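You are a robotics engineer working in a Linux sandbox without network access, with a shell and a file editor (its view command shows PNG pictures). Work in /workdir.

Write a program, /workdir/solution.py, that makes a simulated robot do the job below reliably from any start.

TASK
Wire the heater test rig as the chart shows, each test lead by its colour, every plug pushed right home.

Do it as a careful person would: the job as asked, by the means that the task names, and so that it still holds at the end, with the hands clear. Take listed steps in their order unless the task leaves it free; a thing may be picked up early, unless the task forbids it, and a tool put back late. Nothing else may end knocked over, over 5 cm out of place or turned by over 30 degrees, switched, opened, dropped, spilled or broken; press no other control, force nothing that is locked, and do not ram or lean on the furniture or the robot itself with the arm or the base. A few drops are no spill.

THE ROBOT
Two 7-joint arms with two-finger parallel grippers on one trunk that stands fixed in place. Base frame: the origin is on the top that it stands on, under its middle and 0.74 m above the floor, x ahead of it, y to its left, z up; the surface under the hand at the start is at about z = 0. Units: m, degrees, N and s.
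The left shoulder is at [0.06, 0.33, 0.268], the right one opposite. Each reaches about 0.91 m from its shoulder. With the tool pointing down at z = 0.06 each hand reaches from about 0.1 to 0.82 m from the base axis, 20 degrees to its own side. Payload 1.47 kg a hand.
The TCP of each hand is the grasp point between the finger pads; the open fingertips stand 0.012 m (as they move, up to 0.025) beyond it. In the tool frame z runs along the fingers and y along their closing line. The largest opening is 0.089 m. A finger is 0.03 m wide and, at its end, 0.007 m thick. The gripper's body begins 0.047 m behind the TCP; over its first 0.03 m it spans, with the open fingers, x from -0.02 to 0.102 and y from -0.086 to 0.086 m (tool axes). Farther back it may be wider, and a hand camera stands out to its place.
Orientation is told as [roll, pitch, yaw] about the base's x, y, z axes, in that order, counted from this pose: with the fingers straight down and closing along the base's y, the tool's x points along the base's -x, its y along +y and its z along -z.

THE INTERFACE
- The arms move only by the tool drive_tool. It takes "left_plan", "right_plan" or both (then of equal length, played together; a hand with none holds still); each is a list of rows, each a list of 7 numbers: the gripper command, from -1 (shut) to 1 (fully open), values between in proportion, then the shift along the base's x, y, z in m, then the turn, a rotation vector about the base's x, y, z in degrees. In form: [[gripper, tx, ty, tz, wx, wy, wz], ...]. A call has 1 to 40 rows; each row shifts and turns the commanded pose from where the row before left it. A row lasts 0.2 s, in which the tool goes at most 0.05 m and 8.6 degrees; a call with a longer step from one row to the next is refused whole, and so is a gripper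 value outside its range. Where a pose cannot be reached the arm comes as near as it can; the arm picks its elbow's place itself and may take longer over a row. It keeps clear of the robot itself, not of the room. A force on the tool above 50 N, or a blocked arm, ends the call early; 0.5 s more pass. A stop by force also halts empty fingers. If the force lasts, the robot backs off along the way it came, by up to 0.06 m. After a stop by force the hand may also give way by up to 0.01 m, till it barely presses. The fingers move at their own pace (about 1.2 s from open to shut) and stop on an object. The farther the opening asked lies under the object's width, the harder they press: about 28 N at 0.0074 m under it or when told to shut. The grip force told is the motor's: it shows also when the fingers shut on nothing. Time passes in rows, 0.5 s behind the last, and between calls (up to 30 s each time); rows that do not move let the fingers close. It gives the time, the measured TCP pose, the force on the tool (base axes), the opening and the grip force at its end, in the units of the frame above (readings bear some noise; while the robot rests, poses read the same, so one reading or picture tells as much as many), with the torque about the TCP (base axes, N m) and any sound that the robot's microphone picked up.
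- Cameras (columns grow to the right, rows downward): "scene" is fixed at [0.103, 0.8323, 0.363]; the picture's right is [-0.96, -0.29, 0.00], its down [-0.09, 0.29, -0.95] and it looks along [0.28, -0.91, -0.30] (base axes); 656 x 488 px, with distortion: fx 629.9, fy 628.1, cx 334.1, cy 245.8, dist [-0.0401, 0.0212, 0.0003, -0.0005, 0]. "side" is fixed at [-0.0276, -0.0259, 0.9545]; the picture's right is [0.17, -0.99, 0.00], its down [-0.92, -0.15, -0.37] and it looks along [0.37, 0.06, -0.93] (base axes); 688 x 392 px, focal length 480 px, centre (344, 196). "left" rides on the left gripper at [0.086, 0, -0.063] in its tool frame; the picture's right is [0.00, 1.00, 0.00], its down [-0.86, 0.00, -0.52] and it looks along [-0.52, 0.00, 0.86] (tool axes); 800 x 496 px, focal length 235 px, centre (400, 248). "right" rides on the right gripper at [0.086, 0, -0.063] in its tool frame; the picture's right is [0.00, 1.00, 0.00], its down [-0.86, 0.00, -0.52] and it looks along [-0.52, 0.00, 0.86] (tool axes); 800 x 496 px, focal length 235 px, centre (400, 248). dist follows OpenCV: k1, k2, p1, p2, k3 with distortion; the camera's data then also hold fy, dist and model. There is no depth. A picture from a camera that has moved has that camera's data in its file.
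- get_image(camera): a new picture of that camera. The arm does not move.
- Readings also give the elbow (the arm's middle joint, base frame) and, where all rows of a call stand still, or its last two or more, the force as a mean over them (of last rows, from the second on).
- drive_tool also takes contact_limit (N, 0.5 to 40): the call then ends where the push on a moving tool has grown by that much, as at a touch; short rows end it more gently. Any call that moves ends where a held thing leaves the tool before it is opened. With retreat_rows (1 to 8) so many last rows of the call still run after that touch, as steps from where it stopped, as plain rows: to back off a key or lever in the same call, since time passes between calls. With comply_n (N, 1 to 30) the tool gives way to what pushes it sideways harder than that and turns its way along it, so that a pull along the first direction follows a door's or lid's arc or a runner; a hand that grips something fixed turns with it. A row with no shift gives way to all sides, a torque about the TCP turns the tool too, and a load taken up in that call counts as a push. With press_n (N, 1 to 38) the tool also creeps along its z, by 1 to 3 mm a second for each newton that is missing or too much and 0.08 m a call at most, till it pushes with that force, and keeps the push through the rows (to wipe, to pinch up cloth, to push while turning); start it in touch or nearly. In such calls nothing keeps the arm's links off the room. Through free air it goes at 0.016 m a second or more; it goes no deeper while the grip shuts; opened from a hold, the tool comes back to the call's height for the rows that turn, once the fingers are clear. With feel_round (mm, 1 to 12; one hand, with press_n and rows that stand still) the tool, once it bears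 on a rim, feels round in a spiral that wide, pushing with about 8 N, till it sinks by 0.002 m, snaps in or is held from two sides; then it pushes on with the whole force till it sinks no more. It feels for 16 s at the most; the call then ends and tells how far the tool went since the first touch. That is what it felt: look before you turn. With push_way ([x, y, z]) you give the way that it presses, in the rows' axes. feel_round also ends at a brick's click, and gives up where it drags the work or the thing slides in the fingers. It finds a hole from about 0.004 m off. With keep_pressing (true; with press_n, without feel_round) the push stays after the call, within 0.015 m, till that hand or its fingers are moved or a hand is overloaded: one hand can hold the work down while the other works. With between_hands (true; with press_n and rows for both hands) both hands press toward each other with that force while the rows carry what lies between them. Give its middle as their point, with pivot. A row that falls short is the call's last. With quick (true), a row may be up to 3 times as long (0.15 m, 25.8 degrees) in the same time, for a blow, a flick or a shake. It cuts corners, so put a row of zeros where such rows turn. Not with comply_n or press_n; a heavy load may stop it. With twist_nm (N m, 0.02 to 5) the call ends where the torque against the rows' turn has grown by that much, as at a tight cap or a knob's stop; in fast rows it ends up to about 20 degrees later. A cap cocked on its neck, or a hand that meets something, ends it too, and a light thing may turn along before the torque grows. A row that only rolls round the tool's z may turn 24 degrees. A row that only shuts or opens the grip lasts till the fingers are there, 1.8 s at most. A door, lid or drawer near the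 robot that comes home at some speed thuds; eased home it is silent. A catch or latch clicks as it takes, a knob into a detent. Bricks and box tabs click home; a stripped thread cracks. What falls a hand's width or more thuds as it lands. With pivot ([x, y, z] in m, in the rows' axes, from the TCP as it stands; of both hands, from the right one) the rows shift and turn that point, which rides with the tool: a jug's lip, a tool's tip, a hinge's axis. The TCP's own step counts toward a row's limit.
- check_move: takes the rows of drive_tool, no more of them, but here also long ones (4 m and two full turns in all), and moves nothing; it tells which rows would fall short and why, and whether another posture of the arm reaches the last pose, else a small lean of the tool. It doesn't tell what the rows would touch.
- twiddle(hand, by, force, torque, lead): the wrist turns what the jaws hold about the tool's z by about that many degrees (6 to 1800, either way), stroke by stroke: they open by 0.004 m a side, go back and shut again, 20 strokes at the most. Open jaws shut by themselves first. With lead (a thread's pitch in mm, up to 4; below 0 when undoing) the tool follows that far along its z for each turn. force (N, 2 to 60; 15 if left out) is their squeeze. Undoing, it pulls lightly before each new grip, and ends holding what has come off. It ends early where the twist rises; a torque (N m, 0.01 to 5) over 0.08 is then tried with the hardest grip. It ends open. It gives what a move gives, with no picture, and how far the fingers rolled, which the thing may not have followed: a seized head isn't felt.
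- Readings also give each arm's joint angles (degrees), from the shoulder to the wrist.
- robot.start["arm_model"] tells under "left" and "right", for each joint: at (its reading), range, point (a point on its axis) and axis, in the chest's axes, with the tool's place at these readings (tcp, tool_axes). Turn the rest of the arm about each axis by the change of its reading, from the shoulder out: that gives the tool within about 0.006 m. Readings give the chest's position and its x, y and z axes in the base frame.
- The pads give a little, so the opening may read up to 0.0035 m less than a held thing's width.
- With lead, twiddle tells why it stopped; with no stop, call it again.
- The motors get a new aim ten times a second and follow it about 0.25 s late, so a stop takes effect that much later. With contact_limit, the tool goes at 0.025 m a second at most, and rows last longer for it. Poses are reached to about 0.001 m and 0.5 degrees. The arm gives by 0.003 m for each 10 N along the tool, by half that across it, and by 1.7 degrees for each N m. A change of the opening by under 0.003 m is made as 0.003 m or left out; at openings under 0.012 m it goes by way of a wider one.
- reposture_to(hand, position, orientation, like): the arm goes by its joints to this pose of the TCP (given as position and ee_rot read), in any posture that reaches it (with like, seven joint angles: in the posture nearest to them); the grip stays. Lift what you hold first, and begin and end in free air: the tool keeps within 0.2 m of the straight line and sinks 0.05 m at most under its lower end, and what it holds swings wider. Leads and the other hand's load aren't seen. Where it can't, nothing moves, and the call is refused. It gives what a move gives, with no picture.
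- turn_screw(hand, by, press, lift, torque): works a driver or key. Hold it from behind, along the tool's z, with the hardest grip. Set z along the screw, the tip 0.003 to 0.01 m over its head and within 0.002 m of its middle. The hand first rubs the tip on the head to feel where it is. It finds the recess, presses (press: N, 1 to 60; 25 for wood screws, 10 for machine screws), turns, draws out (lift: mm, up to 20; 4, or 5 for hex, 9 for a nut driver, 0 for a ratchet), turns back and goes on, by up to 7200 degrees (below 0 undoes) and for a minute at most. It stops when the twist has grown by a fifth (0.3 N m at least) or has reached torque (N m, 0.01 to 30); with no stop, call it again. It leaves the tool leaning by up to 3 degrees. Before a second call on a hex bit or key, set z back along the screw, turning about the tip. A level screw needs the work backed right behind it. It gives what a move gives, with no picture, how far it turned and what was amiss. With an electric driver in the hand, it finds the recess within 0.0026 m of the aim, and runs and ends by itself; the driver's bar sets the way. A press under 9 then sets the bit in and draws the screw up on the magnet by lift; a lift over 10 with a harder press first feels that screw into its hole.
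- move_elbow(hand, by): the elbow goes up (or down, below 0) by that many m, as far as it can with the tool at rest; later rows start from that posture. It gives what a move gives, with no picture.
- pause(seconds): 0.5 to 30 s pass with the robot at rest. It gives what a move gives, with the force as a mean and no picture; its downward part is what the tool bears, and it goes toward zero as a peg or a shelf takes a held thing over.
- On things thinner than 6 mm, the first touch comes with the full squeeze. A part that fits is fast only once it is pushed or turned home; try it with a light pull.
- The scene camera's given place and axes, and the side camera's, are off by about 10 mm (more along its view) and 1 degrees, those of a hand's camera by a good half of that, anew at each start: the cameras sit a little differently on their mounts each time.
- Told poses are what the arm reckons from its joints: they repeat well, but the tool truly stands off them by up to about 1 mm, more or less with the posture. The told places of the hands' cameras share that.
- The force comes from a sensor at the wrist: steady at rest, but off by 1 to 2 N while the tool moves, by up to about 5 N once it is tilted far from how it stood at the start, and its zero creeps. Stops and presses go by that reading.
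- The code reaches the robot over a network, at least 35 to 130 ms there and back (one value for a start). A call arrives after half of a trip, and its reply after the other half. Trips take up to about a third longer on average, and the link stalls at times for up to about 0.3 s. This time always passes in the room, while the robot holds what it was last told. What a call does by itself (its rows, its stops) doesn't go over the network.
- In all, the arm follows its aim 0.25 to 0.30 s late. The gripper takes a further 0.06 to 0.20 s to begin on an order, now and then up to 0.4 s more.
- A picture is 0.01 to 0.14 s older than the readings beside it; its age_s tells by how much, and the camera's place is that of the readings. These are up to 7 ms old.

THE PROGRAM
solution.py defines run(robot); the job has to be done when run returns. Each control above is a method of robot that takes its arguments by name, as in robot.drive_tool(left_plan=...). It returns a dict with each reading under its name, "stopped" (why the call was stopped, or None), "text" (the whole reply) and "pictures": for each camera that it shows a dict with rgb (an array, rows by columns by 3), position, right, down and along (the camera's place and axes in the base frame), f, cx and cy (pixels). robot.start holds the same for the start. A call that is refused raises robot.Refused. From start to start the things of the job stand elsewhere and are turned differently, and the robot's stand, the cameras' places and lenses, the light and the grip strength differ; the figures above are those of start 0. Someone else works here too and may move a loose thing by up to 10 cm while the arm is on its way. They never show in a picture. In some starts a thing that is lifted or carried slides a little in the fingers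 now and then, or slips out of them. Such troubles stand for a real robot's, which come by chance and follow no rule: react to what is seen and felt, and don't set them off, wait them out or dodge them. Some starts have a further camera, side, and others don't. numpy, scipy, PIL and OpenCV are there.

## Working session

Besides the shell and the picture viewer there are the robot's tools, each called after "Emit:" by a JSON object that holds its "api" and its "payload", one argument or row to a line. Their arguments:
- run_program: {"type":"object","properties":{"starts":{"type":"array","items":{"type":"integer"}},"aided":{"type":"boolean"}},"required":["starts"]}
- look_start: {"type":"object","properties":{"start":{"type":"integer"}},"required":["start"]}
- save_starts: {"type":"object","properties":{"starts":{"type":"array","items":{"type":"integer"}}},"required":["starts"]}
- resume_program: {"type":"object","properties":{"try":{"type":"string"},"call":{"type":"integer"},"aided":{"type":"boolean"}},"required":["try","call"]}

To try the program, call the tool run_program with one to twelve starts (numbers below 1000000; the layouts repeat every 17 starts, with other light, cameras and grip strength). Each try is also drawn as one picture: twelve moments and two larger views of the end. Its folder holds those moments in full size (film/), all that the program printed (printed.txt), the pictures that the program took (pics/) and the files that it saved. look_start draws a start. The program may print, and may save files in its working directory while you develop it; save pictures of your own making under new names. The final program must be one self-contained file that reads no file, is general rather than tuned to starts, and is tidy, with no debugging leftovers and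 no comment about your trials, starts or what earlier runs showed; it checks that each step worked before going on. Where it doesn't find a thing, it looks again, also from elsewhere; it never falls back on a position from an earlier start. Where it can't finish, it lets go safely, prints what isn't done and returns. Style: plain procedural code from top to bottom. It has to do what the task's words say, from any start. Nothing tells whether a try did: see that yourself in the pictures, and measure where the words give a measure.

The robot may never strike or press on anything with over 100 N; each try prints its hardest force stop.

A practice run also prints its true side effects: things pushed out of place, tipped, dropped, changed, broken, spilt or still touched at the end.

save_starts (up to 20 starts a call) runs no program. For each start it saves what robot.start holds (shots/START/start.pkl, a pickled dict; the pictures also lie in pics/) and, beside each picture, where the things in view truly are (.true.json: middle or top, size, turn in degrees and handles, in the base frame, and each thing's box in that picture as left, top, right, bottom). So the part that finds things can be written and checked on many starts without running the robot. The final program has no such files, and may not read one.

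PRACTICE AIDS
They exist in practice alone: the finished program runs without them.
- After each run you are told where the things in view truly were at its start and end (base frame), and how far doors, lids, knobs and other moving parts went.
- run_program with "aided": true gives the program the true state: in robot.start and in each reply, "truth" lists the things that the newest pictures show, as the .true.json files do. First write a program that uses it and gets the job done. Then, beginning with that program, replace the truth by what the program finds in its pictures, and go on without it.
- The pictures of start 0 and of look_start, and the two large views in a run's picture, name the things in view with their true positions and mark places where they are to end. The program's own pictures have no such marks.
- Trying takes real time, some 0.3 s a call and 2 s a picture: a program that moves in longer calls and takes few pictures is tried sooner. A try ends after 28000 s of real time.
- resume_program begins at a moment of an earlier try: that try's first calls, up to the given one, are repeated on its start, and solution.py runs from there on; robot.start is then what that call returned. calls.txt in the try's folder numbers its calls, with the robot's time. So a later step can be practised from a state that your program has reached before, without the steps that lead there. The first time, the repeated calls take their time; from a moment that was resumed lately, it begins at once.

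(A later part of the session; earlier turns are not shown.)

```bash
cd /workdir && cat src/20_see.py src/25_chart.py
```

```text
# ---------------------------------------------------------------- pictures and geometry

def placed(picture, mount):
    """The picture with its camera's place corrected by the mount's error (shift and turn, in camera axes)."""
    axes = np.column_stack([picture["right"], picture["down"], picture["along"]])
    return {"rgb": picture["rgb"], "f": picture["f"], "centre": np.array([picture["cx"], picture["cy"]]) - 0.5,
            "eye": np.asarray(picture["position"]) + axes @ mount[:3],
            "axes": axes @ Rotation.from_rotvec(mount[3:]).as_matrix()}


def project(view, points):
    local = (points - view["eye"]) @ view["axes"]
    return local[..., :2] / np.maximum(local[..., 2:], 1e-4) * view["f"] + view["centre"]


def rays(view, pixels):
    flat = (np.asarray(pixels, float) - view["centre"]) / view["f"]
    return np.concatenate([flat, np.ones_like(flat[..., :1])], -1) @ view["axes"].T


def onto_level(view, pixels, height):
    ways = rays(view, pixels)
    return view["eye"] + ways * (height - view["eye"][2]) / np.minimum(ways[..., 2:], -1e-4)


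def sample(image, pixels, outside=0.0):
    grid = np.asarray(pixels, np.float32)
    flat = grid if grid.ndim == 3 else grid.reshape(-1, 1, 2)
    values = cv2.remap(image, flat[..., 0], flat[..., 1], cv2.INTER_LINEAR, borderValue=(outside,) * 3)
    return values.reshape(grid.shape[:-1] + image.shape[2:])


def from_frame(frame, ahead, left, height=0.0):
    """Base coordinates of points given in a level frame [x, y, yaw]."""
    ahead, left, height = np.broadcast_arrays(ahead, left, height)
    c, s = unit(frame[2])
    return np.stack([frame[0] + c * ahead - s * left, frame[1] + s * ahead + c * left, height], -1)


def into_frame(frame, points):
    offset = np.asarray(points)[..., :2] - np.asarray(frame[:2])
    return offset @ unit(frame[2]), offset @ unit(frame[2] + 90.0)


def disc(radius):
    return cv2.getStructuringElement(cv2.MORPH_ELLIPSE, (2 * radius + 1, 2 * radius + 1))


def blobs(mask, smallest, largest):
    """Middles and areas of the roundish patches of a mask."""
    _, _, stats, middles = cv2.connectedComponentsWithStats(mask.astype(np.uint8))
    width, height, area = stats[1:, 2], stats[1:, 3], stats[1:, 4]
    keep = (area >= smallest) & (area <= largest) & (width < 2.5 * height) & (height < 2.5 * width)
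    keep &= area > 0.45 * width * height
    return middles[1:][keep], area[keep]


# ---------------------------------------------------------------- the rig and its chart

def brassiness(rgb):
    """How much yellower than the picture as a whole each pixel is."""
    image = cv2.GaussianBlur(rgb.astype(np.float32), (0, 0), 0.7)
    warm, cold = (image[..., 0] + image[..., 1]) / 2.0, image[..., 2]
    return warm - cold * np.median((warm + 1.0) / (cold + 1.0))


def best_row(points, spacings, slack):
    """Finds the sockets' pattern (five pairs in a row) among points of a plane.

    Gives the count of matches, the row's middle, and the step that stands for 1 m along the sockets' y."""
    best = (0.0, None, None)
    first, second = np.triu_indices(10, 4)
    span = SOCKET_Y[first] - SOCKET_Y[second]
    for a in points:
        for b in points[points[:, 1] < a[1]]:
            steps = (a - b) / span[:, None]
            scale = np.linalg.norm(steps, axis=1)
            fits = (scale > spacings[0]) & (scale < spacings[1])
            if not fits.any():
                continue
            middles = a - steps[fits] * SOCKET_Y[first[fits], None]
            row = middles[:, None] + steps[fits][:, None] * SOCKET_Y[None, :, None]
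            miss = np.linalg.norm(row[:, :, None] - points, axis=-1).min(-1) / scale[fits, None]
            score = np.clip(1.2 - 0.4 * miss / slack, 0.0, 1.0) * (miss < slack)
            k = score.sum(1).argmax()
            if score[k].sum() > best[0]:
                best = (score[k].sum(), middles[k], steps[fits][k])
    return best


def find_rig(view):
    """The rig's frame, roughly, from the row of brass rings on its dark face; None if it isn't seen."""
    brass = brassiness(view["rgb"])
    grey = cv2.GaussianBlur(view["rgb"].astype(np.float32).mean(2), (0, 0), 1.0)
    ground = cv2.morphologyEx(grey, cv2.MORPH_OPEN, disc(9))
    rise = cv2.morphologyEx(brass, cv2.MORPH_TOPHAT, disc(12)) / (ground + 10.0)
    best = (8.0, None, None)
    for level in (0.2, 0.3, 0.45):
        mask = ndimage.binary_fill_holes((rise > level) & (ground < 0.7 * np.median(grey)))
        spots = onto_level(view, blobs(mask, 12, 700)[0], SOCKET_Z)[:, :2]
        spots = spots[np.linalg.norm(spots, axis=1) < 1.0]
        if 8 <= len(spots) <= 60:
            best = max(best, best_row(spots, (0.9, 1.1), 0.008), key=lambda row: row[0])
    return None if best[1] is None else np.array([*best[1], bearing(best[2]) - 90.0])


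def find_rings(view, rig, reach=0.012):
    """Pixels of the empty sockets' middles, by socket number, looked for near where the rig's frame puts them."""
    cell = 0.0004
    brass = brassiness(view["rgb"])
    ticks = np.arange(-24, 25) * cell
    radius = np.hypot(*np.meshgrid(ticks, ticks))
    pattern = cv2.GaussianBlur(((radius < RING_RADIUS) & (radius > HOLE_RADIUS)).astype(np.float32), (0, 0), 1.5)
    count = int(reach / cell)
    ticks = np.arange(-24 - count, 25 + count) * cell
    found = {}
    for k, y in enumerate(SOCKET_Y):
        pixels = project(view, from_frame(rig, 0.0, y + ticks[None, :], SOCKET_Z + ticks[:, None]))
        match = cv2.matchTemplate(sample(brass, pixels), pattern, cv2.TM_CCOEFF_NORMED)
        row, column = np.unravel_index(match.argmax(), match.shape)
        if match.max() < 0.8 or min(row, column) == 0 or max(row, column) == 2 * count:
            continue
        up, left = row + peak_shift(match[row - 1:row + 2, column]), column + peak_shift(match[row, column - 1:column + 2])
        found[k] = project(view, from_frame(rig, 0.0, y + (left - count) * cell, SOCKET_Z + (up - count) * cell))
    return found


def peak_shift(three):
    return 0.5 * (three[0] - three[2]) / min(three[0] - 2.0 * three[1] + three[2], -1e-9)


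def tint(rgb, ground):
    """Log of red to green, log of blue to green and log of brightness, each against the ground's."""
    ratio = np.log((rgb + 6.0) / (ground + 6.0))
    return np.stack([ratio[..., 0] - ratio[..., 1], ratio[..., 2] - ratio[..., 1], ratio.max(-1)], -1)


def read_chart(view):
    """The colour that the chart gives each socket, from its row of dots; None if they don't make five pairs."""
    image = cv2.GaussianBlur(view["rgb"].astype(np.float32), (0, 0), 0.7)
    value = image.max(2)
    ground = cv2.morphologyEx(value, cv2.MORPH_OPEN, disc(9))
    rise = np.log((cv2.morphologyEx(value, cv2.MORPH_OPEN, disc(3)) + 5.0) / (ground + 5.0))
    best = (9.0, None, None)
    for level in (0.3, 0.45, 0.6):
        spots = blobs(rise > level, 25, 400)[0]
        spots = spots[onto_level(view, spots, 0.12)[:, :2] @ view["axes"][:2, 2] > 0.5][:, ::-1]
        if 10 <= len(spots) <= 80:
            best = max(best, best_row(spots, (250.0, 1000.0), 0.008), key=lambda row: row[0])
    if best[1] is None:
        return None
    dots = (best[1] + SOCKET_Y[:, None] * best[2])[:, ::-1]
    shades = sample(cv2.blur(image, (3, 3)), dots)
    paper = shades[shades.min(1).argmax()]
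    note("chart", best[0], "")
    names = list(COLOURS)
    apart = np.linalg.norm(tint(shades, paper)[:, None, :2] - np.array([COLOURS[name] for name in names]), axis=-1)
    wiring = [names[k] for k in apart.argmin(1)]
    return wiring if all(wiring.count(name) == 2 for name in names) else None
```

```bash
cd /workdir && cat src/30_plugs.py src/40_survey.py
```

```text
# ---------------------------------------------------------------- the leads
# A plug's place is a level frame [x, y, heading of its pin].

def plan_view(view, frame, depth, width, cell, height=PLUG_RADIUS):
    """The bench around a frame as seen from straight above, with how much of each lead's colour each cell shows."""
    ahead, left = np.arange(-depth / 2, depth / 2, cell), np.arange(-width / 2, width / 2, cell)
    pixels = project(view, from_frame(frame, ahead[:, None], left[None, :], height))
    rows, columns = view["rgb"].shape[:2]
    seen = ((pixels > 1.0) & (pixels < [columns - 2.0, rows - 2.0])).all(-1)
    image = sample(view["rgb"], np.clip(pixels, 0.0, [columns - 1.0, rows - 1.0]))
    coarse = cv2.resize(image, None, fx=cell / 0.003, fy=cell / 0.003, interpolation=cv2.INTER_AREA)
    ground = cv2.resize(cv2.medianBlur(coarse, 17), image.shape[1::-1]).astype(np.float32)
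    ratio = np.log((cv2.GaussianBlur(image.astype(np.float32), (0, 0), 0.7) + 6.0) / (ground + 6.0))
    red, blue, light = ratio[..., 0] - ratio[..., 1], ratio[..., 2] - ratio[..., 1], ratio.min(-1)
    deep_red = cv2.dilate(red, disc(round(0.0016 / cell))) > 0.53
    shares = {"white": light / 0.25, "brown": (red + 0.17 * np.minimum(blue, 0.0)) / 0.28 * ~deep_red, "red": red / 0.65 * deep_red,
              "yellow": -(blue + np.maximum(red, 0.0)) / 0.55, "blue": (blue - red) / 0.75}
    layers = {name: (np.clip(1.25 * share - 0.25, 0.0, 1.0) * seen).astype(np.float32) for name, share in shares.items()}
    layers["unseen"] = (~seen).astype(np.float32)
    return {"frame": frame, "corner": np.array([left[0], ahead[0]]), "cell": cell, "layers": layers, "image": image}


def read_plan(plan, layer, points, outside=0.0):
    ahead, left = into_frame(plan["frame"], points)
    return sample(layer, (np.stack([left, ahead], -1) - plan["corner"]) / plan["cell"], outside)


def spread(places, ahead, left):
    """Points given in a plug's own frame, for each of many places: an array of places by points by x and y."""
    places = np.asarray(places, float).reshape(-1, 3)
    c, s = unit(places[:, 2:])
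    return np.stack([places[:, :1] + c * ahead - s * left, places[:, 1:2] + s * ahead + c * left], -1)


def lattice(*ticks):
    return np.stack([axis.ravel() for axis in np.meshgrid(*ticks, indexing="ij")])


def likeness(plan, colour, places):
    """How much what lies at each place looks like a plug of that colour with the start of its cord, up to 1."""
    ahead, left = lattice(np.arange(-0.040, 0.0211, 0.002), np.arange(-0.0105, 0.011, 0.0015))
    radius = np.interp(ahead, [PLUG_BACK - 0.001, PLUG_BACK + 0.001, BODY_BACK], [CORD_RADIUS, 0.0036, PLUG_RADIUS])
    inside = np.minimum(radius - np.abs(left), BODY_FRONT + 0.0015 - ahead)
    shape = np.clip(0.5 + inside / 0.002, 0.0, 1.0)
    counts = (ahead < BODY_FRONT + 0.002) | (np.abs(left) > 0.0025) | (colour != "white")
    shape = shape[counts] - shape[counts].mean()
    shown = read_plan(plan, plan["layers"][colour], spread(places, ahead[counts], left[counts]))
    shown -= shown.mean(1, keepdims=True)
    return 2.0 * (shown @ shape) / ((shown ** 2).sum(1) + shape @ shape)


def settle(plan, colour, place, shift, turn, rounds):
    """Moves a place, in ever smaller steps, to where it fits a plug best. Gives the place and its likeness."""
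    steps = lattice(*[[-1.0, 0.0, 1.0]] * 3).T
    for _ in range(rounds):
        shifts = spread(place, steps[:, 0] * shift, steps[:, 1] * shift / 2.0)[0]
        trials = np.column_stack([shifts, place[2] + steps[:, 2] * turn])
        scores = likeness(plan, colour, trials)
        place, shift, turn = trials[scores.argmax()], shift * 0.65, turn * 0.65
    return place, scores.max()


def find_plugs(plan, colour):
    """Places that look like a plug of that colour, each with its likeness, the likeliest first."""
    bulk = cv2.GaussianBlur(plan["layers"][colour], (0, 0), 0.004 / plan["cell"])
    peaks = np.argwhere((bulk > 0.45) & (bulk >= ndimage.maximum_filter(bulk, round(0.012 / plan["cell"]))))
    found = []
    for peak in sorted(peaks, key=lambda cell: -bulk[tuple(cell)])[:60]:
        left, ahead = plan["corner"] + peak[::-1] * plan["cell"]
        along, headings = lattice(np.arange(-0.012, 0.0121, 0.004), np.arange(0.0, 360.0, 12.0))
        trials = np.column_stack([from_frame(plan["frame"], ahead, left)[:2] + (along * unit(headings)).T, headings])
        best = trials[likeness(plan, colour, trials).argmax()]
        turned = np.r_[best[:2] - 0.008 * unit(best[2]), best[2] + 180.0]
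        found.append(max((settle(plan, colour, start, 0.003, 5.0, 8) for start in (best, turned)), key=lambda fit: fit[1]))
    plugs = []
    for place, score in sorted(found, key=lambda fit: -fit[1]):
        if score > 0.5 and all(np.linalg.norm(place[:2] - other[:2]) > 0.012 for other, _ in plugs):
            plugs.append((place, score))
    return plugs


# ---------------------------------------------------------------- getting to know the bench

def photograph(job, hand, tag):
    job["reply"] = job["robot"].pause(seconds=0.5)
    reply = job["robot"].get_image(camera=hand)
    job["truth"] = reply.get("truth")
    keep(job, hand, reply["pictures"][hand], tag)
    return reply["pictures"][hand]


def look(job, hand, tag):
    return placed(photograph(job, hand, tag), job["mount"].get(hand, np.zeros(6)))


def facing(job, hand, rig, back, left, height, turn=0.0, pitch=0.0):
    """A pose in front of the rig's face."""
    place = from_frame(rig, -back, left, height)
    return np.array([*place, wound_yaw(job, hand, place, rig[2] + turn), pitch, 0.0])


def search_rig(job):
    """Looks about until the row of sockets is in sight."""
    for hand, y, yaw in (("left", -0.05, 0), ("left", -0.26, 20), ("left", -0.2, -20), ("left", 0.10, 25), ("left", 0.05, -25),
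                         ("right", -0.05, -10)):
        take_turn(job, hand)
        xy = [0.26, y]
        if travel(job, hand, [*xy, 0.22, wound_yaw(job, hand, xy, yaw), -22.0, 0.0]):
            rig = find_rig(look(job, hand, "search"))
            if rig is not None:
                return hand, rig
    return None, None


def fit_mount(sightings, rig):
    """The camera's mount error and the rig's frame that best explain the rings seen from several poses."""
    def misses(guess):
        errors = [guess[:3] / 0.012, guess[3:6] / 0.02]
        for picture, rings in sightings:
            sockets = from_frame(guess[6:], 0.0, SOCKET_Y[list(rings)], SOCKET_Z)
            errors.append((project(placed(picture, guess[:6]), sockets) - list(rings.values())).ravel())
        return np.concatenate(errors)

    fit = least_squares(misses, np.r_[np.zeros(6), rig], x_scale=[0.001] * 8 + [0.1], loss="soft_l1")
    return fit.x[:6], fit.x[6:], np.sqrt(np.mean(fit.fun ** 2))


def calibrate(job, hand, rig):
    """Views the sockets from several poses to learn how the hand's camera sits and where the rig stands."""
    side = HANDS[hand]
    sightings, mount, miss = [], np.zeros(6), np.inf
    stations = [(0.12, 0.0, 0.17, 0, -30), (0.09, 0.05, 0.13, 0, 0), (0.10, -0.06, 0.13, 45, -15), (0.08, 0.04, 0.12, 0, -35),
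                (0.11, 0.10, 0.14, -30, -15), (0.14, 0.0, 0.20, 25, -20), (0.10, 0.12, 0.15, 10, -25)]
    for back, left, height, turn, pitch in stations:
        pose = facing(job, hand, rig, back, side * left, height, side * turn, pitch)
        if not within_reach(job, hand, pose) or not approach(job, hand, pose):
            continue
        picture = photograph(job, hand, "calib")
        view = placed(picture, mount)
        if not sightings:
            seen = find_rig(view)
            rig = rig if seen is None else seen
        rings = find_rings(view, rig, 0.018)
        if len(rings) >= 4:
            sightings.append((picture, rings))
            mount, rig, miss = fit_mount(sightings, rig)
            note("calib", hand, len(rings), np.round(mount, 4), np.round(rig, 4), round(miss, 2))
        if len(sightings) >= 5 and miss < 1.0:
            break
    if len(sightings) < 3 or miss > 1.5:
        return False
    job["mount"][hand], job["rig"][hand] = mount, rig
    return True


def within_reach(job, hand, pose):
    radius = np.linalg.norm(pose[:2] - shoulder(job, hand))
    return 0.23 < radius < 0.71 - 0.2 * max(0.0, pose[2] - 0.04)


def approach(job, hand, pose):
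    """Goes straight to a pose that is near, else by way of a new posture."""
    change = np.abs(pose - job["aim"][hand])
    if np.linalg.norm(change[:3]) < 0.2 and change[3] < 60.0 and move(job, hand, [pose]):
        return True
    return travel(job, hand, pose)


def study_chart(job, hand):
    for back, left, height, pitch in ((0.05, 0.0, 0.28, -55), (0.10, 0.05, 0.25, -55), (0.02, -0.04, 0.30, -52)):
        if travel(job, hand, facing(job, hand, job["rig"][hand], back, left, height, 0.0, pitch)):
            wiring = read_chart(look(job, hand, "chart"))
            if wiring:
                return wiring
    return None
```

```bash
cd /workdir && cat src/50_plan.py src/60_work.py src/90_run.py
```

```text
# ---------------------------------------------------------------- choosing what to take, and how

def sockets_of(job, colour):
    return [k for k, name in enumerate(job["wiring"]) if name == colour]


def seat(rig, socket):
    """The place of a plug that is right home in that socket."""
    return np.array([*from_frame(rig, -BODY_FRONT, SOCKET_Y[socket])[:2], rig[2]])


def loose_plugs(job, hand, view, plan, colour):
    """The plugs of a colour that lie on the bench, leaving out the rig, the seated plugs and the arms' feet."""
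    rig, plugs = job["rig"][hand], []
    for place, score in find_plugs(plan, colour):
        ahead, left = into_frame(rig, place)
        raised = onto_level(view, project(view, np.array([*place[:2], PLUG_RADIUS])), SOCKET_Z)
        if score < 0.66 or (ahead > -0.003 and abs(left) < RIG_HALF_LENGTH + 0.5 * ahead):
            continue
        if any(np.linalg.norm(raised[:2] - seat(rig, k)[:2]) < 0.015 for k in sockets_of(job, colour) if k in job["seated"]):
            continue
        if all(np.linalg.norm(place[:2] - shoulder(job, arm)) > 0.075 for arm in HANDS):
            plugs.append((score - 0.15 * setbacks(job, "sight", place), place))
    return [place for score, place in sorted(plugs, key=lambda plug: -plug[0]) if score > 0.6]


def setbacks(job, kind, place):
    """How often something of that kind has gone wrong at that place."""
    return sum(what == kind and np.linalg.norm(place[:2] - where[:2]) < 0.015 for what, where in job["setbacks"])


def holds_along(plan, colour, place):
    """Places on a plug and on along its cord, each with how far it lies ahead of the plug's middle."""
    holds = [(along, np.r_[place[:2] + along * unit(place[2]), place[2]]) for along in np.arange(0.016, -0.030, -0.004)]
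    along, spot = holds[-1]
    turns, lengths = np.arange(-24.0, 25.0, 4.0), -np.arange(0.003, 0.022, 0.003)
    while along > -0.22:
        trials = np.column_stack([np.tile(spot[:2], (len(turns), 1)), spot[2] + turns])
        shown = read_plan(plan, plan["layers"][colour], spread(trials, lengths, 0.0)).mean(1) - 0.003 * np.abs(turns)
        if shown.max() < 0.15:
            break
        heading = trials[shown.argmax(), 2]
        along, spot = along - 0.01, np.r_[spot[:2] - 0.01 * unit(heading), heading]
        holds.append((along, spot))
    return holds


def litter(plan, colour, places, half_length, half_width, own_beyond=np.inf):
    """Square centimetres of other leads within a box about each place, and of this one away from the box's middle line."""
    ahead, left = lattice(np.arange(-half_length, half_length + 0.001, 0.002), np.arange(-half_width, half_width + 0.001, 0.002))
    points = spread(places, ahead, left)
    others = read_plan(plan, np.max([layer for name, layer in plan["layers"].items() if name != colour], 0), points, 1.0)
    own = read_plan(plan, plan["layers"][colour], points) * (np.abs(left) > own_beyond)
    return 0.04 * (np.maximum(others, own) > 0.45).sum(1)


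def grip_pose(spot, yaw, roll, radius, lift):
    """The pose that holds a round thing lying at that spot with the lower fingertip so far over the bench,
    and how far the thing's axis then is beyond the TCP."""
    lean = np.radians(abs(roll))
    beyond = TIP_REACH - (radius - lift - (WORK_GAP / 2 + 0.007) * np.sin(lean)) / np.cos(lean)
    pose = np.array([*spot[:2], radius, yaw, 0.0, roll])
    pose[:3] -= beyond * axes_of(pose)[:, 2]
    return pose, beyond


def has_room(job, hand, pose):
    """Whether fingers, knuckles and camera stay off the rig and the seated plugs at that pose."""
    along, side, rise = lattice([-0.015, 0.0, 0.015], [-1.0, 1.0], np.arange(0.0, 0.1, 0.004))
    flare = np.interp(rise, [0.016, 0.018, 0.04, 0.048, 0.062, 0.068, 0.1], [0.0075, 0.012, 0.012, 0.018, 0.031, 0.045, 0.05])
    back, across = lattice([0.03, 0.066, 0.102], [-0.045, 0.0, 0.045])
    outline = np.vstack([np.column_stack([along, side * (WORK_GAP / 2 + flare), TIP_REACH - rise]),
                         np.column_stack([back, across, np.full(9, -0.047)])])
    points = pose[:3] + outline @ axes_of(pose).T
    ahead, left = into_frame(job["rig"][hand], points)
    height = np.where(np.abs(left) < RIG_HALF_LENGTH + 0.003, 0.068 * (ahead > -0.003) + 0.03 * (ahead > 0.015), 0.0)
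    for socket in job["seated"]:
        height = np.maximum(height, 0.042 * ((np.abs(left - SOCKET_Y[socket]) < 0.01) & (ahead > -0.046)))
    return bool(np.all((height == 0.0) | (points[:, 2] > height)))


def can_take_up(job, hand, xy, yaw):
    return within_reach(job, hand, np.array([*xy[:2], HOVER_Z])) and -8.0 < winding(job, hand, xy, yaw) < 368.0


def socket_yaw(job, hand, yaw, socket):
    """The yaw at the socket for a plug held at that yaw, turning the way that leaves its cord a plain loop."""
    side = 60.0 if socket == max(sockets_of(job, job["wiring"][socket])) else -60.0
    return yaw + wrap(job["rig"][hand][2] - yaw - side) + side


def can_plug_in(job, hand, yaw, socket):
    return can_take_up(job, hand, from_frame(job["rig"][hand], -0.02, SOCKET_Y[socket]), socket_yaw(job, hand, yaw, socket))


def ways_to_hold(job, spot):
    """Each hand and yaw that can hold something lying at that spot, and whether the hand then faces its way."""
    yaws = wrap(spot[2]) + 180.0 * np.arange(-3, 4)
    return [(hand, yaw, abs(wrap(yaw - spot[2])) < 90.0) for hand in job["rig"] for yaw in yaws if can_take_up(job, hand, spot, yaw)]


def best_grip(job, plan, colour, place, socket, like=None):
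    """The cheapest grip on that plug or its cord: one that serves to plug it in, else one to lay it down better.

    With like, only grips by the same hand at about the same yaw count."""
    holds = holds_along(plan, colour, place)
    litters = litter(plan, colour, [spot for _, spot in holds], 0.014, WORK_GAP / 2 + 0.0075, 0.0095)
    best = None
    for (along, spot), mess in zip(holds, litters):
        radius = PLUG_RADIUS if along > -0.035 else CORD_RADIUS
        lift = 0.0043 if mess > 0.15 and radius == PLUG_RADIUS else 0.0004
        for hand, yaw, facing_on in ways_to_hold(job, spot):
            if like and (hand != like["hand"] or abs(yaw - like["pose"][3]) > 80.0):
                continue
            for roll in (0, 4, -4, 8, -8, 12, -12, 15, -15):
                pose, beyond = grip_pose(spot, yaw, roll, radius, lift)
                if TIP_REACH - beyond < 0.001:
                    break
                if not has_room(job, hand, pose):
                    continue
                direct = facing_on and -0.013 < along < -0.003 and TIP_REACH - beyond > 0.003 and can_plug_in(job, hand, yaw, socket)
                stretch = np.linalg.norm(spot[:2] - shoulder(job, hand))
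                cost = 20.0 * abs(along + 0.008) + 0.06 * abs(roll) + 3.0 * min(mess, 2.0) + 3.0 * (mess > 0.15) + 3.0 * (not direct)
                cost += 5.0 * max(0.0, abs(stretch - 0.46) - 0.16) + 2.0 * setbacks(job, hand, spot) + setbacks(job, "grip", spot)
                if best is None or cost < best["cost"]:
                    best = {"cost": cost, "hand": hand, "pose": pose, "beyond": beyond, "along": along, "spot": spot,
                            "radius": radius, "direct": direct, "colour": colour, "place": place, "socket": socket, "mess": mess}
                break
    return best


def loop_of(rig, sockets):
    """Points along the loop that a lead makes between its two sockets."""
    first, second = SOCKET_Y[sockets]
    across, out = unit(np.linspace(0.0, 180.0, 30))
    return from_frame(rig, -(0.20 - 0.3 * abs(first - second)) * out ** 0.7, (first + second + (first - second) * across) / 2)[:, :2]


def next_grip(job, hand, view, plan, colours):
    """The best grip among the leads of those colours, sparing the other loose plugs a cord across them."""
    rig = job["rig"][hand]
    empty = {colour: [k for k in sockets_of(job, colour) if k not in job["seated"]] for colour in COLOURS}
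    plugs = {colour: loose_plugs(job, hand, view, plan, colour)[:len(empty[colour])] for colour in COLOURS if empty[colour]}
    note("plugs", {c: [np.round([*into_frame(rig, p), wrap(p[2] - rig[2])], 3).tolist() for p in ps] for c, ps in plugs.items()})
    grips = []
    for colour in colours:
        loop, burden = loop_of(rig, sockets_of(job, colour)), 0.0
        for other in [place for name in plugs if name != colour for place in plugs[name]]:
            if np.linalg.norm(loop - other[:2], axis=1).min() < 0.04:
                burden += 3.0 if into_frame(rig, other)[0] > -0.085 else 1.2
        for place in plugs[colour]:
            socket = empty[colour][0 if wrap(place[2] - rig[2]) > 0.0 else -1]
            grip = best_grip(job, plan, colour, place, socket)
            if grip:
                ahead, left = into_frame(rig, place)
                folding = max(0.0, (left - SOCKET_Y[socket]) * np.sign(wrap(place[2] - rig[2])))
                grips.append((grip["cost"] + burden - 6.0 * ahead + 2.0 * folding, grip))
    return min(grips, key=lambda choice: choice[0])[1] if grips else None


def resting_pose(job, plan, grip):
    """Where to lay the held plug down so that it lies clear, within its cord's reach, and ready to be plugged in."""
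    hand, colour, spot, rig = grip["hand"], grip["colour"], grip["spot"], job["rig"][grip["hand"]]
    ahead, left, turn = lattice(np.arange(-0.30, -0.07, 0.015), np.arange(-0.36, 0.28, 0.02), np.arange(-120.0, 121.0, 20.0))
    places = np.column_stack([from_frame(rig, ahead, left)[:, :2], spot[2] + turn])
    spots = places[:, :2] + max(grip["along"], -0.06) * unit(places[:, 2]).T
    costs = np.abs(np.linalg.norm(spots - spot[:2], axis=1) - 0.04) + 0.0008 * np.abs(turn)
    for socket in job["seated"] & set(sockets_of(job, colour)):
        chords = spots - from_frame(rig, -0.06, SOCKET_Y[socket])[:2]
        lengths = np.linalg.norm(chords, axis=1)
        costs += 0.002 * np.maximum(0.0, np.abs(wrap(bearing(chords.T) - places[:, 2])) - 50.0) + np.maximum(0.0, 0.2 - lengths)
        costs[lengths > 0.29 + grip["along"]] = np.inf
    order = np.argsort(costs)[:2500]
    costs = costs[order] + 0.2 * litter(plan, colour, places[order], 0.032, 0.022) + 0.02 * litter(plan, colour, places[order], 0.044, 0.034)
    best = (np.inf, None)
    for cost, k in sorted(zip(costs, order)):
        if cost >= best[0]:
            break
        pose = np.array([*spots[k], max(grip["radius"] + grip["beyond"], TIP_REACH) + 0.001, grip["pose"][3] + turn[k], 0.0, 0.0])
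        if can_take_up(job, hand, pose, pose[3]) and has_room(job, hand, pose):
            ready = any(facing_on and can_plug_in(job, arm, yaw, grip["socket"]) and 10.0 < winding(job, arm, places[k], yaw) < 350.0
                        and has_room(job, arm, grip_pose(places[k], yaw, 0.0, PLUG_RADIUS, 0.0)[0])
                        for arm, yaw, facing_on in ways_to_hold(job, places[k]))
            best = min(best, (cost + 0.3 * (not ready), pose), key=lambda choice: choice[0])
    return best[1]


# ---------------------------------------------------------------- handling the plugs

def bench_plan(job, hand, view):
    rig = job["rig"][hand]
    return plan_view(view, [*from_frame(rig, -0.16, 0.0)[:2], rig[2]], 0.56, 1.1, 0.001)


def overviews(job):
    """Views of the whole bench, one after the other, from ever other places."""
    hands = sorted(job["rig"], key=lambda hand: hand not in job["out"])
    for back, left, pitch in ((0.12, 0.0, 6), (0.12, -0.17, 6), (0.12, 0.17, 6), (0.16, 0.0, 22)):
        for hand in hands:
            pose = facing(job, hand, job["rig"][hand], back, left, 0.24, 0.0, pitch)
            if within_reach(job, hand, pose):
                take_turn(job, hand)
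                if travel(job, hand, pose):
                    yield hand, look(job, hand, "over")
                    break


def choose(job):
    """Looks over the bench and picks the next grip. A lead with one end in is finished first."""
    missing = [job["wiring"][k] for k in range(len(SOCKET_Y)) if k not in job["seated"]]
    begun = [colour for colour in COLOURS if missing.count(colour) == 1]
    for colours in filter(None, (begun, [colour for colour in COLOURS if missing.count(colour) == 2])):
        for hand, view in overviews(job):
            plan = bench_plan(job, hand, view)
            grip = next_grip(job, hand, view, plan, colours)
            if grip:
                return plan, grip
    return None, None


def close_in(job, grip):
    """Brings the hand over the chosen spot and works the grip out anew from a close picture."""
    hand, colour = grip["hand"], grip["colour"]
    take_turn(job, hand)
    for go in (travel, approach, approach):
        hover = np.array([*grip["spot"][:2], HOVER_Z, grip["pose"][3], 0.0, 0.0])
        if not go(job, hand, hover):
            job["setbacks"] += [(hand, grip["spot"])] * 2
            return None
        view = look(job, hand, "close_" + colour)
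        plan = plan_view(view, [*(grip["spot"][:2] + grip["place"][:2]) / 2, hover[3]], 0.3, 0.26, 0.0006)
        near = [place for place in loose_plugs(job, hand, view, plan, colour) if np.linalg.norm(place[:2] - grip["place"][:2]) < 0.025]
        if not near:
            job["setbacks"].append(("sight", grip["place"]))
            return None
        better = best_grip(job, plan, colour, near[0], grip["socket"], grip)
        if better is None:
            job["setbacks"].append((hand, grip["spot"]))
            return None
        grip = better
        tell("close", grip)
        if np.linalg.norm(grip["spot"][:2] - hover[:2]) < 0.015 and abs(grip["pose"][3] - hover[3]) < 20.0:
            break
    return grip


def take(job, grip):
    """Lowers the fingers about the plug or cord and shuts them. Gives their opening; 0 if they didn't get there."""
    hand, pose = grip["hand"], grip["pose"]
    way = axes_of(pose)[:, 2]
    above = [np.r_[pose[:3] - back * way, pose[3:]] for back in (0.075, 0.04)]
    if not move(job, hand, above, WORK_GAP, 0.02):
        return 0.0
    move(job, hand, [pose], step=0.004, contact_limit=5.0)
    grip["short"] = (pose[:3] - job["aim"][hand][:3]) @ way
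    if grip["beyond"] + grip["short"] > TIP_REACH + 0.002:
        return 0.0
    return set_fingers(job, hand, 0.0)


def let_go(job, hand):
    set_fingers(job, hand, WORK_GAP)
    pose = job["aim"][hand]
    rise = max(HOVER_Z - pose[2], 0.0)
    move(job, hand, [np.r_[pose[:3] - rise * axes_of(pose)[:, 2], pose[3:]]], step=0.02)


def carry(job, hand, goal):
    """Lifts what the hand holds and takes it over to a pose. Tells whether it got there still holding it."""
    held = job["reply"][hand + "_finger_gap"]
    pose = job["aim"][hand]
    lifted = np.r_[pose[:3] - max(goal[2] - pose[2], 0.0) * axes_of(pose)[:, 2], pose[3:]]
    arrived = move(job, hand, [lifted], step=0.015) and move(job, hand, [goal], step=0.02)
    return arrived and job["reply"][hand + "_finger_gap"] > 0.6 * held


def lay_down(job, plan, grip):
    hand = grip["hand"]
    pose = resting_pose(job, plan, grip)
    note("lay down", None if pose is None else np.round([*into_frame(job["rig"][hand], pose), pose[3] - job["rig"][hand][2]], 3))
    if pose is not None:
        carry(job, hand, at_height(pose, 0.085))
    move(job, hand, [at_height(job["aim"][hand], TIP_REACH + 0.002) if pose is None else at_height(job["aim"][hand], pose[2])],
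         step=0.005, contact_limit=5.0)
    let_go(job, hand)


def push(job, hand, force, **options):
    way = [*unit(job["rig"][hand][2]).tolist(), 0.0]
    reply = drive(job, hand, [[-1.0] + [0.0] * 6] * 4, press_n=force, push_way=way, **options)
    job["aim"][hand] = measured(job, hand)
    note("   push", [line for line in reply["text"].split("\n") if not line.startswith(("left", "right", "chest", "time"))])
    return reply


def plug_in(job, grip):
    """Carries the held plug to its socket, feels its pin in and pushes it home. Tells whether it went in."""
    hand, socket, rig = grip["hand"], grip["socket"], job["rig"][grip["hand"]]
    yaw = socket_yaw(job, hand, grip["pose"][3], socket)

    def pin_at(depth, rise=0.0):
        return np.array([*from_frame(rig, depth - PIN_TIP + grip["along"], SOCKET_Y[socket], SOCKET_Z + grip["beyond"] + rise), yaw, 0.0, 0.0])

    def depth_now():
        return into_frame(rig, measured(job, hand))[0] + PIN_TIP - grip["along"]

    if not carry(job, hand, pin_at(-0.035, 0.04)):
        return False
    if not move(job, hand, [pin_at(-0.012, 0.012), pin_at(-0.008)], step=0.005, contact_limit=8.0):
        return False
    look(job, hand, "pre")
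    move(job, hand, [pin_at(0.002)], step=0.002, contact_limit=4.0)
    note("   touch", round(depth_now(), 4))
    for force, options in ((20.0, {"feel_round": 4.0}), (36.0, {})):
        push(job, hand, force, **options)
        note("   depth", round(depth_now(), 4), "off", np.round([into_frame(rig, job["aim"][hand])[1] - SOCKET_Y[socket], job["aim"][hand][2] - pin_at(0)[2]], 4))
        if depth_now() < 0.005:
            break
    look(job, hand, "post")
    if depth_now() > 0.010:
        return True
    move(job, hand, [pin_at(-0.02)], step=0.005)
    return False


def seated_fit(job, hand, view, socket):
    """How much a plug of the right colour shows in that socket, and how far it stands out from being home."""
    place, colour = seat(job["rig"][hand], socket), job["wiring"][socket]
    fit, score = settle(plan_view(view, place, 0.16, 0.12, 0.0006, SOCKET_Z), colour, place, 0.005, 2.0, 9)
    return score, -into_frame(place, fit)[0]


def handle(job, plan, grip):
    """One go at a plug: plugs it in if it can be held for that, else lays it down better."""
    tell("plan", grip)
    grip = close_in(job, grip)
    if grip is None:
        return
    hand = grip["hand"]
    gap = take(job, grip)
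    note("took", gap, grip.get("short"))
    if gap < 0.0015 or gap > 0.0135:
        job["setbacks"].append(("grip", grip["spot"]))
        let_go(job, hand)
    elif grip["direct"] and gap > 0.0105 and grip["short"] < 0.002 and plug_in(job, grip):
        let_go(job, hand)
        note("seated", grip["socket"], np.round(seated_fit(job, hand, look(job, hand, "seated%d" % grip["socket"]), grip["socket"]), 4))
        job["seated"].add(grip["socket"])
    else:
        lay_down(job, plan, grip)


def run(robot):
    job = {"robot": robot, "reply": robot.start, "gap": {hand: WORK_GAP for hand in HANDS}, "out": set(HANDS),
           "mount": {}, "rig": {}, "wiring": None, "seated": set(), "setbacks": []}
    job["aim"] = {hand: measured(job, hand) for hand in HANDS}
    first, rig = search_rig(job)
    if rig is None:
        print("Nothing is wired: the rig wasn't found.")
        return
    for hand in sorted(HANDS, key=lambda name: name != first):
        take_turn(job, hand)
        if calibrate(job, hand, rig):
            rig = job["rig"][hand]
            job["wiring"] = job["wiring"] or study_chart(job, hand)
    if not job["wiring"]:
        print("Nothing is wired: the chart couldn't be read.")
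        return
    for _ in range(16):
        plan, grip = choose(job)
        if grip is None:
            break
        handle(job, plan, grip)
    next(overviews(job))
    for hand in job["out"]:
        park(job, hand)
    print(sorted(job["seated"]))
```

```bash
cd /workdir && cat src/x_ins.py; cat lg.sh ov.py ds.py vl.py mont.py; ls runs | tail -30; nproc
```

```text
def run(robot):
    hand="right"; p0=np.array(robot.start["right_position"]); n=unit(-2.4); m=unit(87.6)
    def show(r,tag=""):
        t=[x["centre"] for x in robot.get_image(camera=hand)["truth"] if x["name"]=="red banana plug" and x["centre"][0]>0.3]
        print(tag,"%.1f"%(1e3*(np.array(r["right_position"][:2])-p0[:2])@n), r["right_position"][1:], r["right_ee_rot"][1], r.get("right_mean force",r["right_wrist_force"]), t, r["right_finger_gap"], r.get("heard",""))
        return r
    def step(d,y=0,z=0,g=-1,**k):
        return show(robot.drive_tool(right_plan=[[g,*(d*n+y*m).tolist(),z,0,0,0]]+[[g,0,0,0,0,0,0]]*2,**k))
    step(0.007)
    r=step(0,press_n=10,feel_round=4,push_way=[*n.tolist(),0])
    step(0,g=-0.6); step(-0.026,g=-0.6); step(0); step(0)
    for k in range(14):
        F=np.array(r.get("right_mean force",r["right_wrist_force"]))
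        r=step(0.003,float(F[:2]@m)/3000,float(F[2])/4000+0.0007)
        if r["right_mean force"][0]<-40: break
    for k in range(2): step(-0.008)
#!/bin/bash
# one line per go
grep -v -E "^   [0-9]|^calib|^chart|^plugs|^   push" runs/$1/log.txt | grep -v -E "^shot p[0-9]+_(close|pre|post|seated|calib|chart|search|held|down)" | python3 -c "
import sys,re
out=''
for l in sys.stdin:
    l=l.strip()
    if l.startswith('shot'): out+='\n'+l[6:9]; continue
    if l.startswith('plan'): l=' '.join(l.split()[1:5])+' c'+l.split()[6]
    elif l.startswith('close'): w=l.split(); l='>%s a%d r%s m%s'%(w[4][0],round(float(w[8])*1e3),w[10],w[12])
    elif l.startswith('touch'): continue
    else: l=re.sub(r'-?\d+\.\d*(e[-+]\d+)?',lambda m:'%.3g'%(float(m.group())*(1e3 if abs(float(m.group()))<0.5 else 1)),l); l=re.sub(r' +',' ',l)
    out+=' '+l[:70]
print(out)"
from ds import *
run=sys.argv[1]; fs=sorted(glob.glob(f'runs/{run}/*over*'))
if len(sys.argv)>2: fs=eval('fs['+sys.argv[2]+']')
ims=[]
for f in fs:
    b=bev(load(f),-0.31,0.04,-0.38,0.36,0.0017); cv2.putText(b,os.path.basename(f)[:4],(2,200),0,0.5,(0,255,0),1); ims.append(b)
mont(ims,4,'v/a.png')
import pickle, glob, cv2, numpy as np, os, sys
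from mont import mont
def lib():
    g={}
    src=open('/workdir/src/00_head.py').read()+"\ndef note(*a): pass\n"+"".join(open(f).read() for f in sorted(glob.glob('/workdir/src/[1-8]*.py')))
    open('/tmp/_lib.py','w').write(src)
    sys.path.insert(0,'/tmp'); import _lib
    return _lib
S=lib()
def load(f):
    d=pickle.load(open(f,'rb')); p=d['pic']; p['rgb']=cv2.imdecode(p['rgb'],1)
    d['view']=S.placed(p,d['mount'] if d['mount'] is not None else np.zeros(6)); d['file']=f
    return d
def bev(d,a0=-0.36,a1=0.04,l0=-0.42,l1=0.42,res=0.001,z=0.004,frame=None):
    A,L=np.meshgrid(np.arange(a1,a0,-res),np.arange(l1,l0,-res),indexing='ij')
    return S.sample(d['view']['rgb'],S.project(d['view'],S.from_frame(d['rig'] if frame is None else frame,A,L,z)))[...,::-1].copy()
from ds import *
PAL={"white":(255,255,255),"brown":(0,200,0),"red":(0,0,255),"yellow":(0,255,255),"blue":(255,60,0),"unseen":(60,0,60)}
def show(plan,th=0.45):
    im=plan['image'][...,::-1].copy(); m=np.zeros_like(im)
    for n,l in plan['layers'].items(): m[l>th]=PAL[n]
    return [im[::-1,::-1],m[::-1,::-1]]
if __name__=='__main__':
    ims=[]
    for f in sys.argv[1:]:
        d=load(glob.glob('runs/'+f+'*')[0]); p=d['pose']
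        if 'close' in d['file']: plan=S.plan_view(d['view'],[*(p[:2]-0.03*S.unit(p[3])),p[3]],0.18,0.13,0.0006)
        else: plan=S.plan_view(d['view'],[*S.from_frame(d['rig'],-0.11,0.05)[:2],d['rig'][2]+90],0.30,0.217,0.001)
        ims+=show(plan)
    mont(ims,8,'v/a.png')
import sys, cv2, numpy as np
def mont(ims, cols, out, scale=1.0):
    h=max(i.shape[0] for i in ims); w=max(i.shape[1] for i in ims)
    rows=(len(ims)+cols-1)//cols
    M=np.zeros((rows*h,cols*w,3),np.uint8)
    for k,i in enumerate(ims):
        r,c=divmod(k,cols); M[r*h:r*h+i.shape[0],c*w:c*w+i.shape[1]]=i
    if scale!=1: M=cv2.resize(M,None,fx=scale,fy=scale,interpolation=cv2.INTER_AREA if scale<1 else cv2.INTER_CUBIC)
    cv2.imwrite(out,M)
if __name__=='__main__':
    out=sys.argv[1]; cols=int(sys.argv[2]); sc=float(sys.argv[3])
    mont([cv2.imread(f) for f in sys.argv[4:]],cols,out,sc)
005_start1
005_start10
005_start11
005_start15
005_start2
005_start3
005_start4
005_start5
005_start6
005_start7
005_start8
005_start9
006_start0
006_start1
006_start10
006_start11
006_start15
006_start16
006_start6
006_start7
006_start8
007_start0
007_start11
007_start15
007_start2
007_start3
007_start8
008_start11
009_start11
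010_start11
2
```

View /workdir/start0/pics/000_side.png

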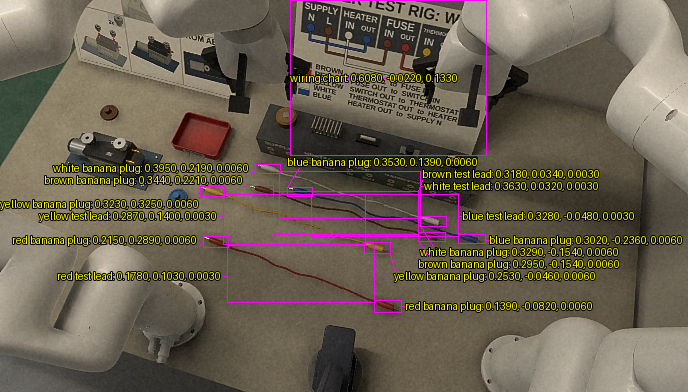

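```bash
cd /workdir && python3 ov.py 007_start2 && cp v/a.png v/b.png && python3 ov.py 007_start8 && ./lg.sh 007_start8 | cut -c1-220
```

```text
012 red 5 left direct c0.07 >d a-8 r0 m0.00 took 11.7 0 depth 12.8 off [-0.2 0.6] depth 17.8 off [-0.4 -0.5] seated 5 [ 0.961 -1.9]
017 red 8 left relay c7.88 >r a-68 r0 m0.24 took 0 3.8
019 red 8 left relay c7.05 >r a-20 r0 m0.16 took 12.1 0 lay down [ -176 -163 -58.1]
021 red 8 left direct c0.12 refused it found no way there; nothing moved
022 red 8 left direct c4.12 refused it found no way there; nothing moved
023 red 8 left relay c7.28 refused it found no way there; nothing moved
024 red 8 left relay c7.52 >r a-228 r0 m0.24 took 2.9 3.2 lay down [-100 -29 -54.5]
026 red 8 left relay c6.60 >r a-188 r0 m0.00 took 3.3 0 lay down [-155 -57 22.4]
028 red 8 left relay c4.20 refused it found no way there; nothing moved
029 red 8 left relay c4.84 refused it found no way there; nothing moved
030 red 8 left relay c6.92 >r a-208 r0 m0.04 took 2.9 0 lay down [-137 -26 14]
032 red 8 left relay c6.80 >r a-198 r0 m0.00 took 2.9 0 lay down [-150 -37 2.76 ]
034 red 8 left relay c6.80 >r a-198 r0 m0.04 took 3.3 0 lay down [-150 -33 7.1 ]
036 red 8 left relay c6.80 >r a-198 r0 m0.00 took 3.3 3.3 lay down [-150 -32 7.28]
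038 red 8 left relay c3.62 refused it found no way there; nothing moved
039 red 8 left relay c7.20 >r a-218 r0 m0.00 took 2.9 1.8 lay down [-111 5 -66.3]
041
```

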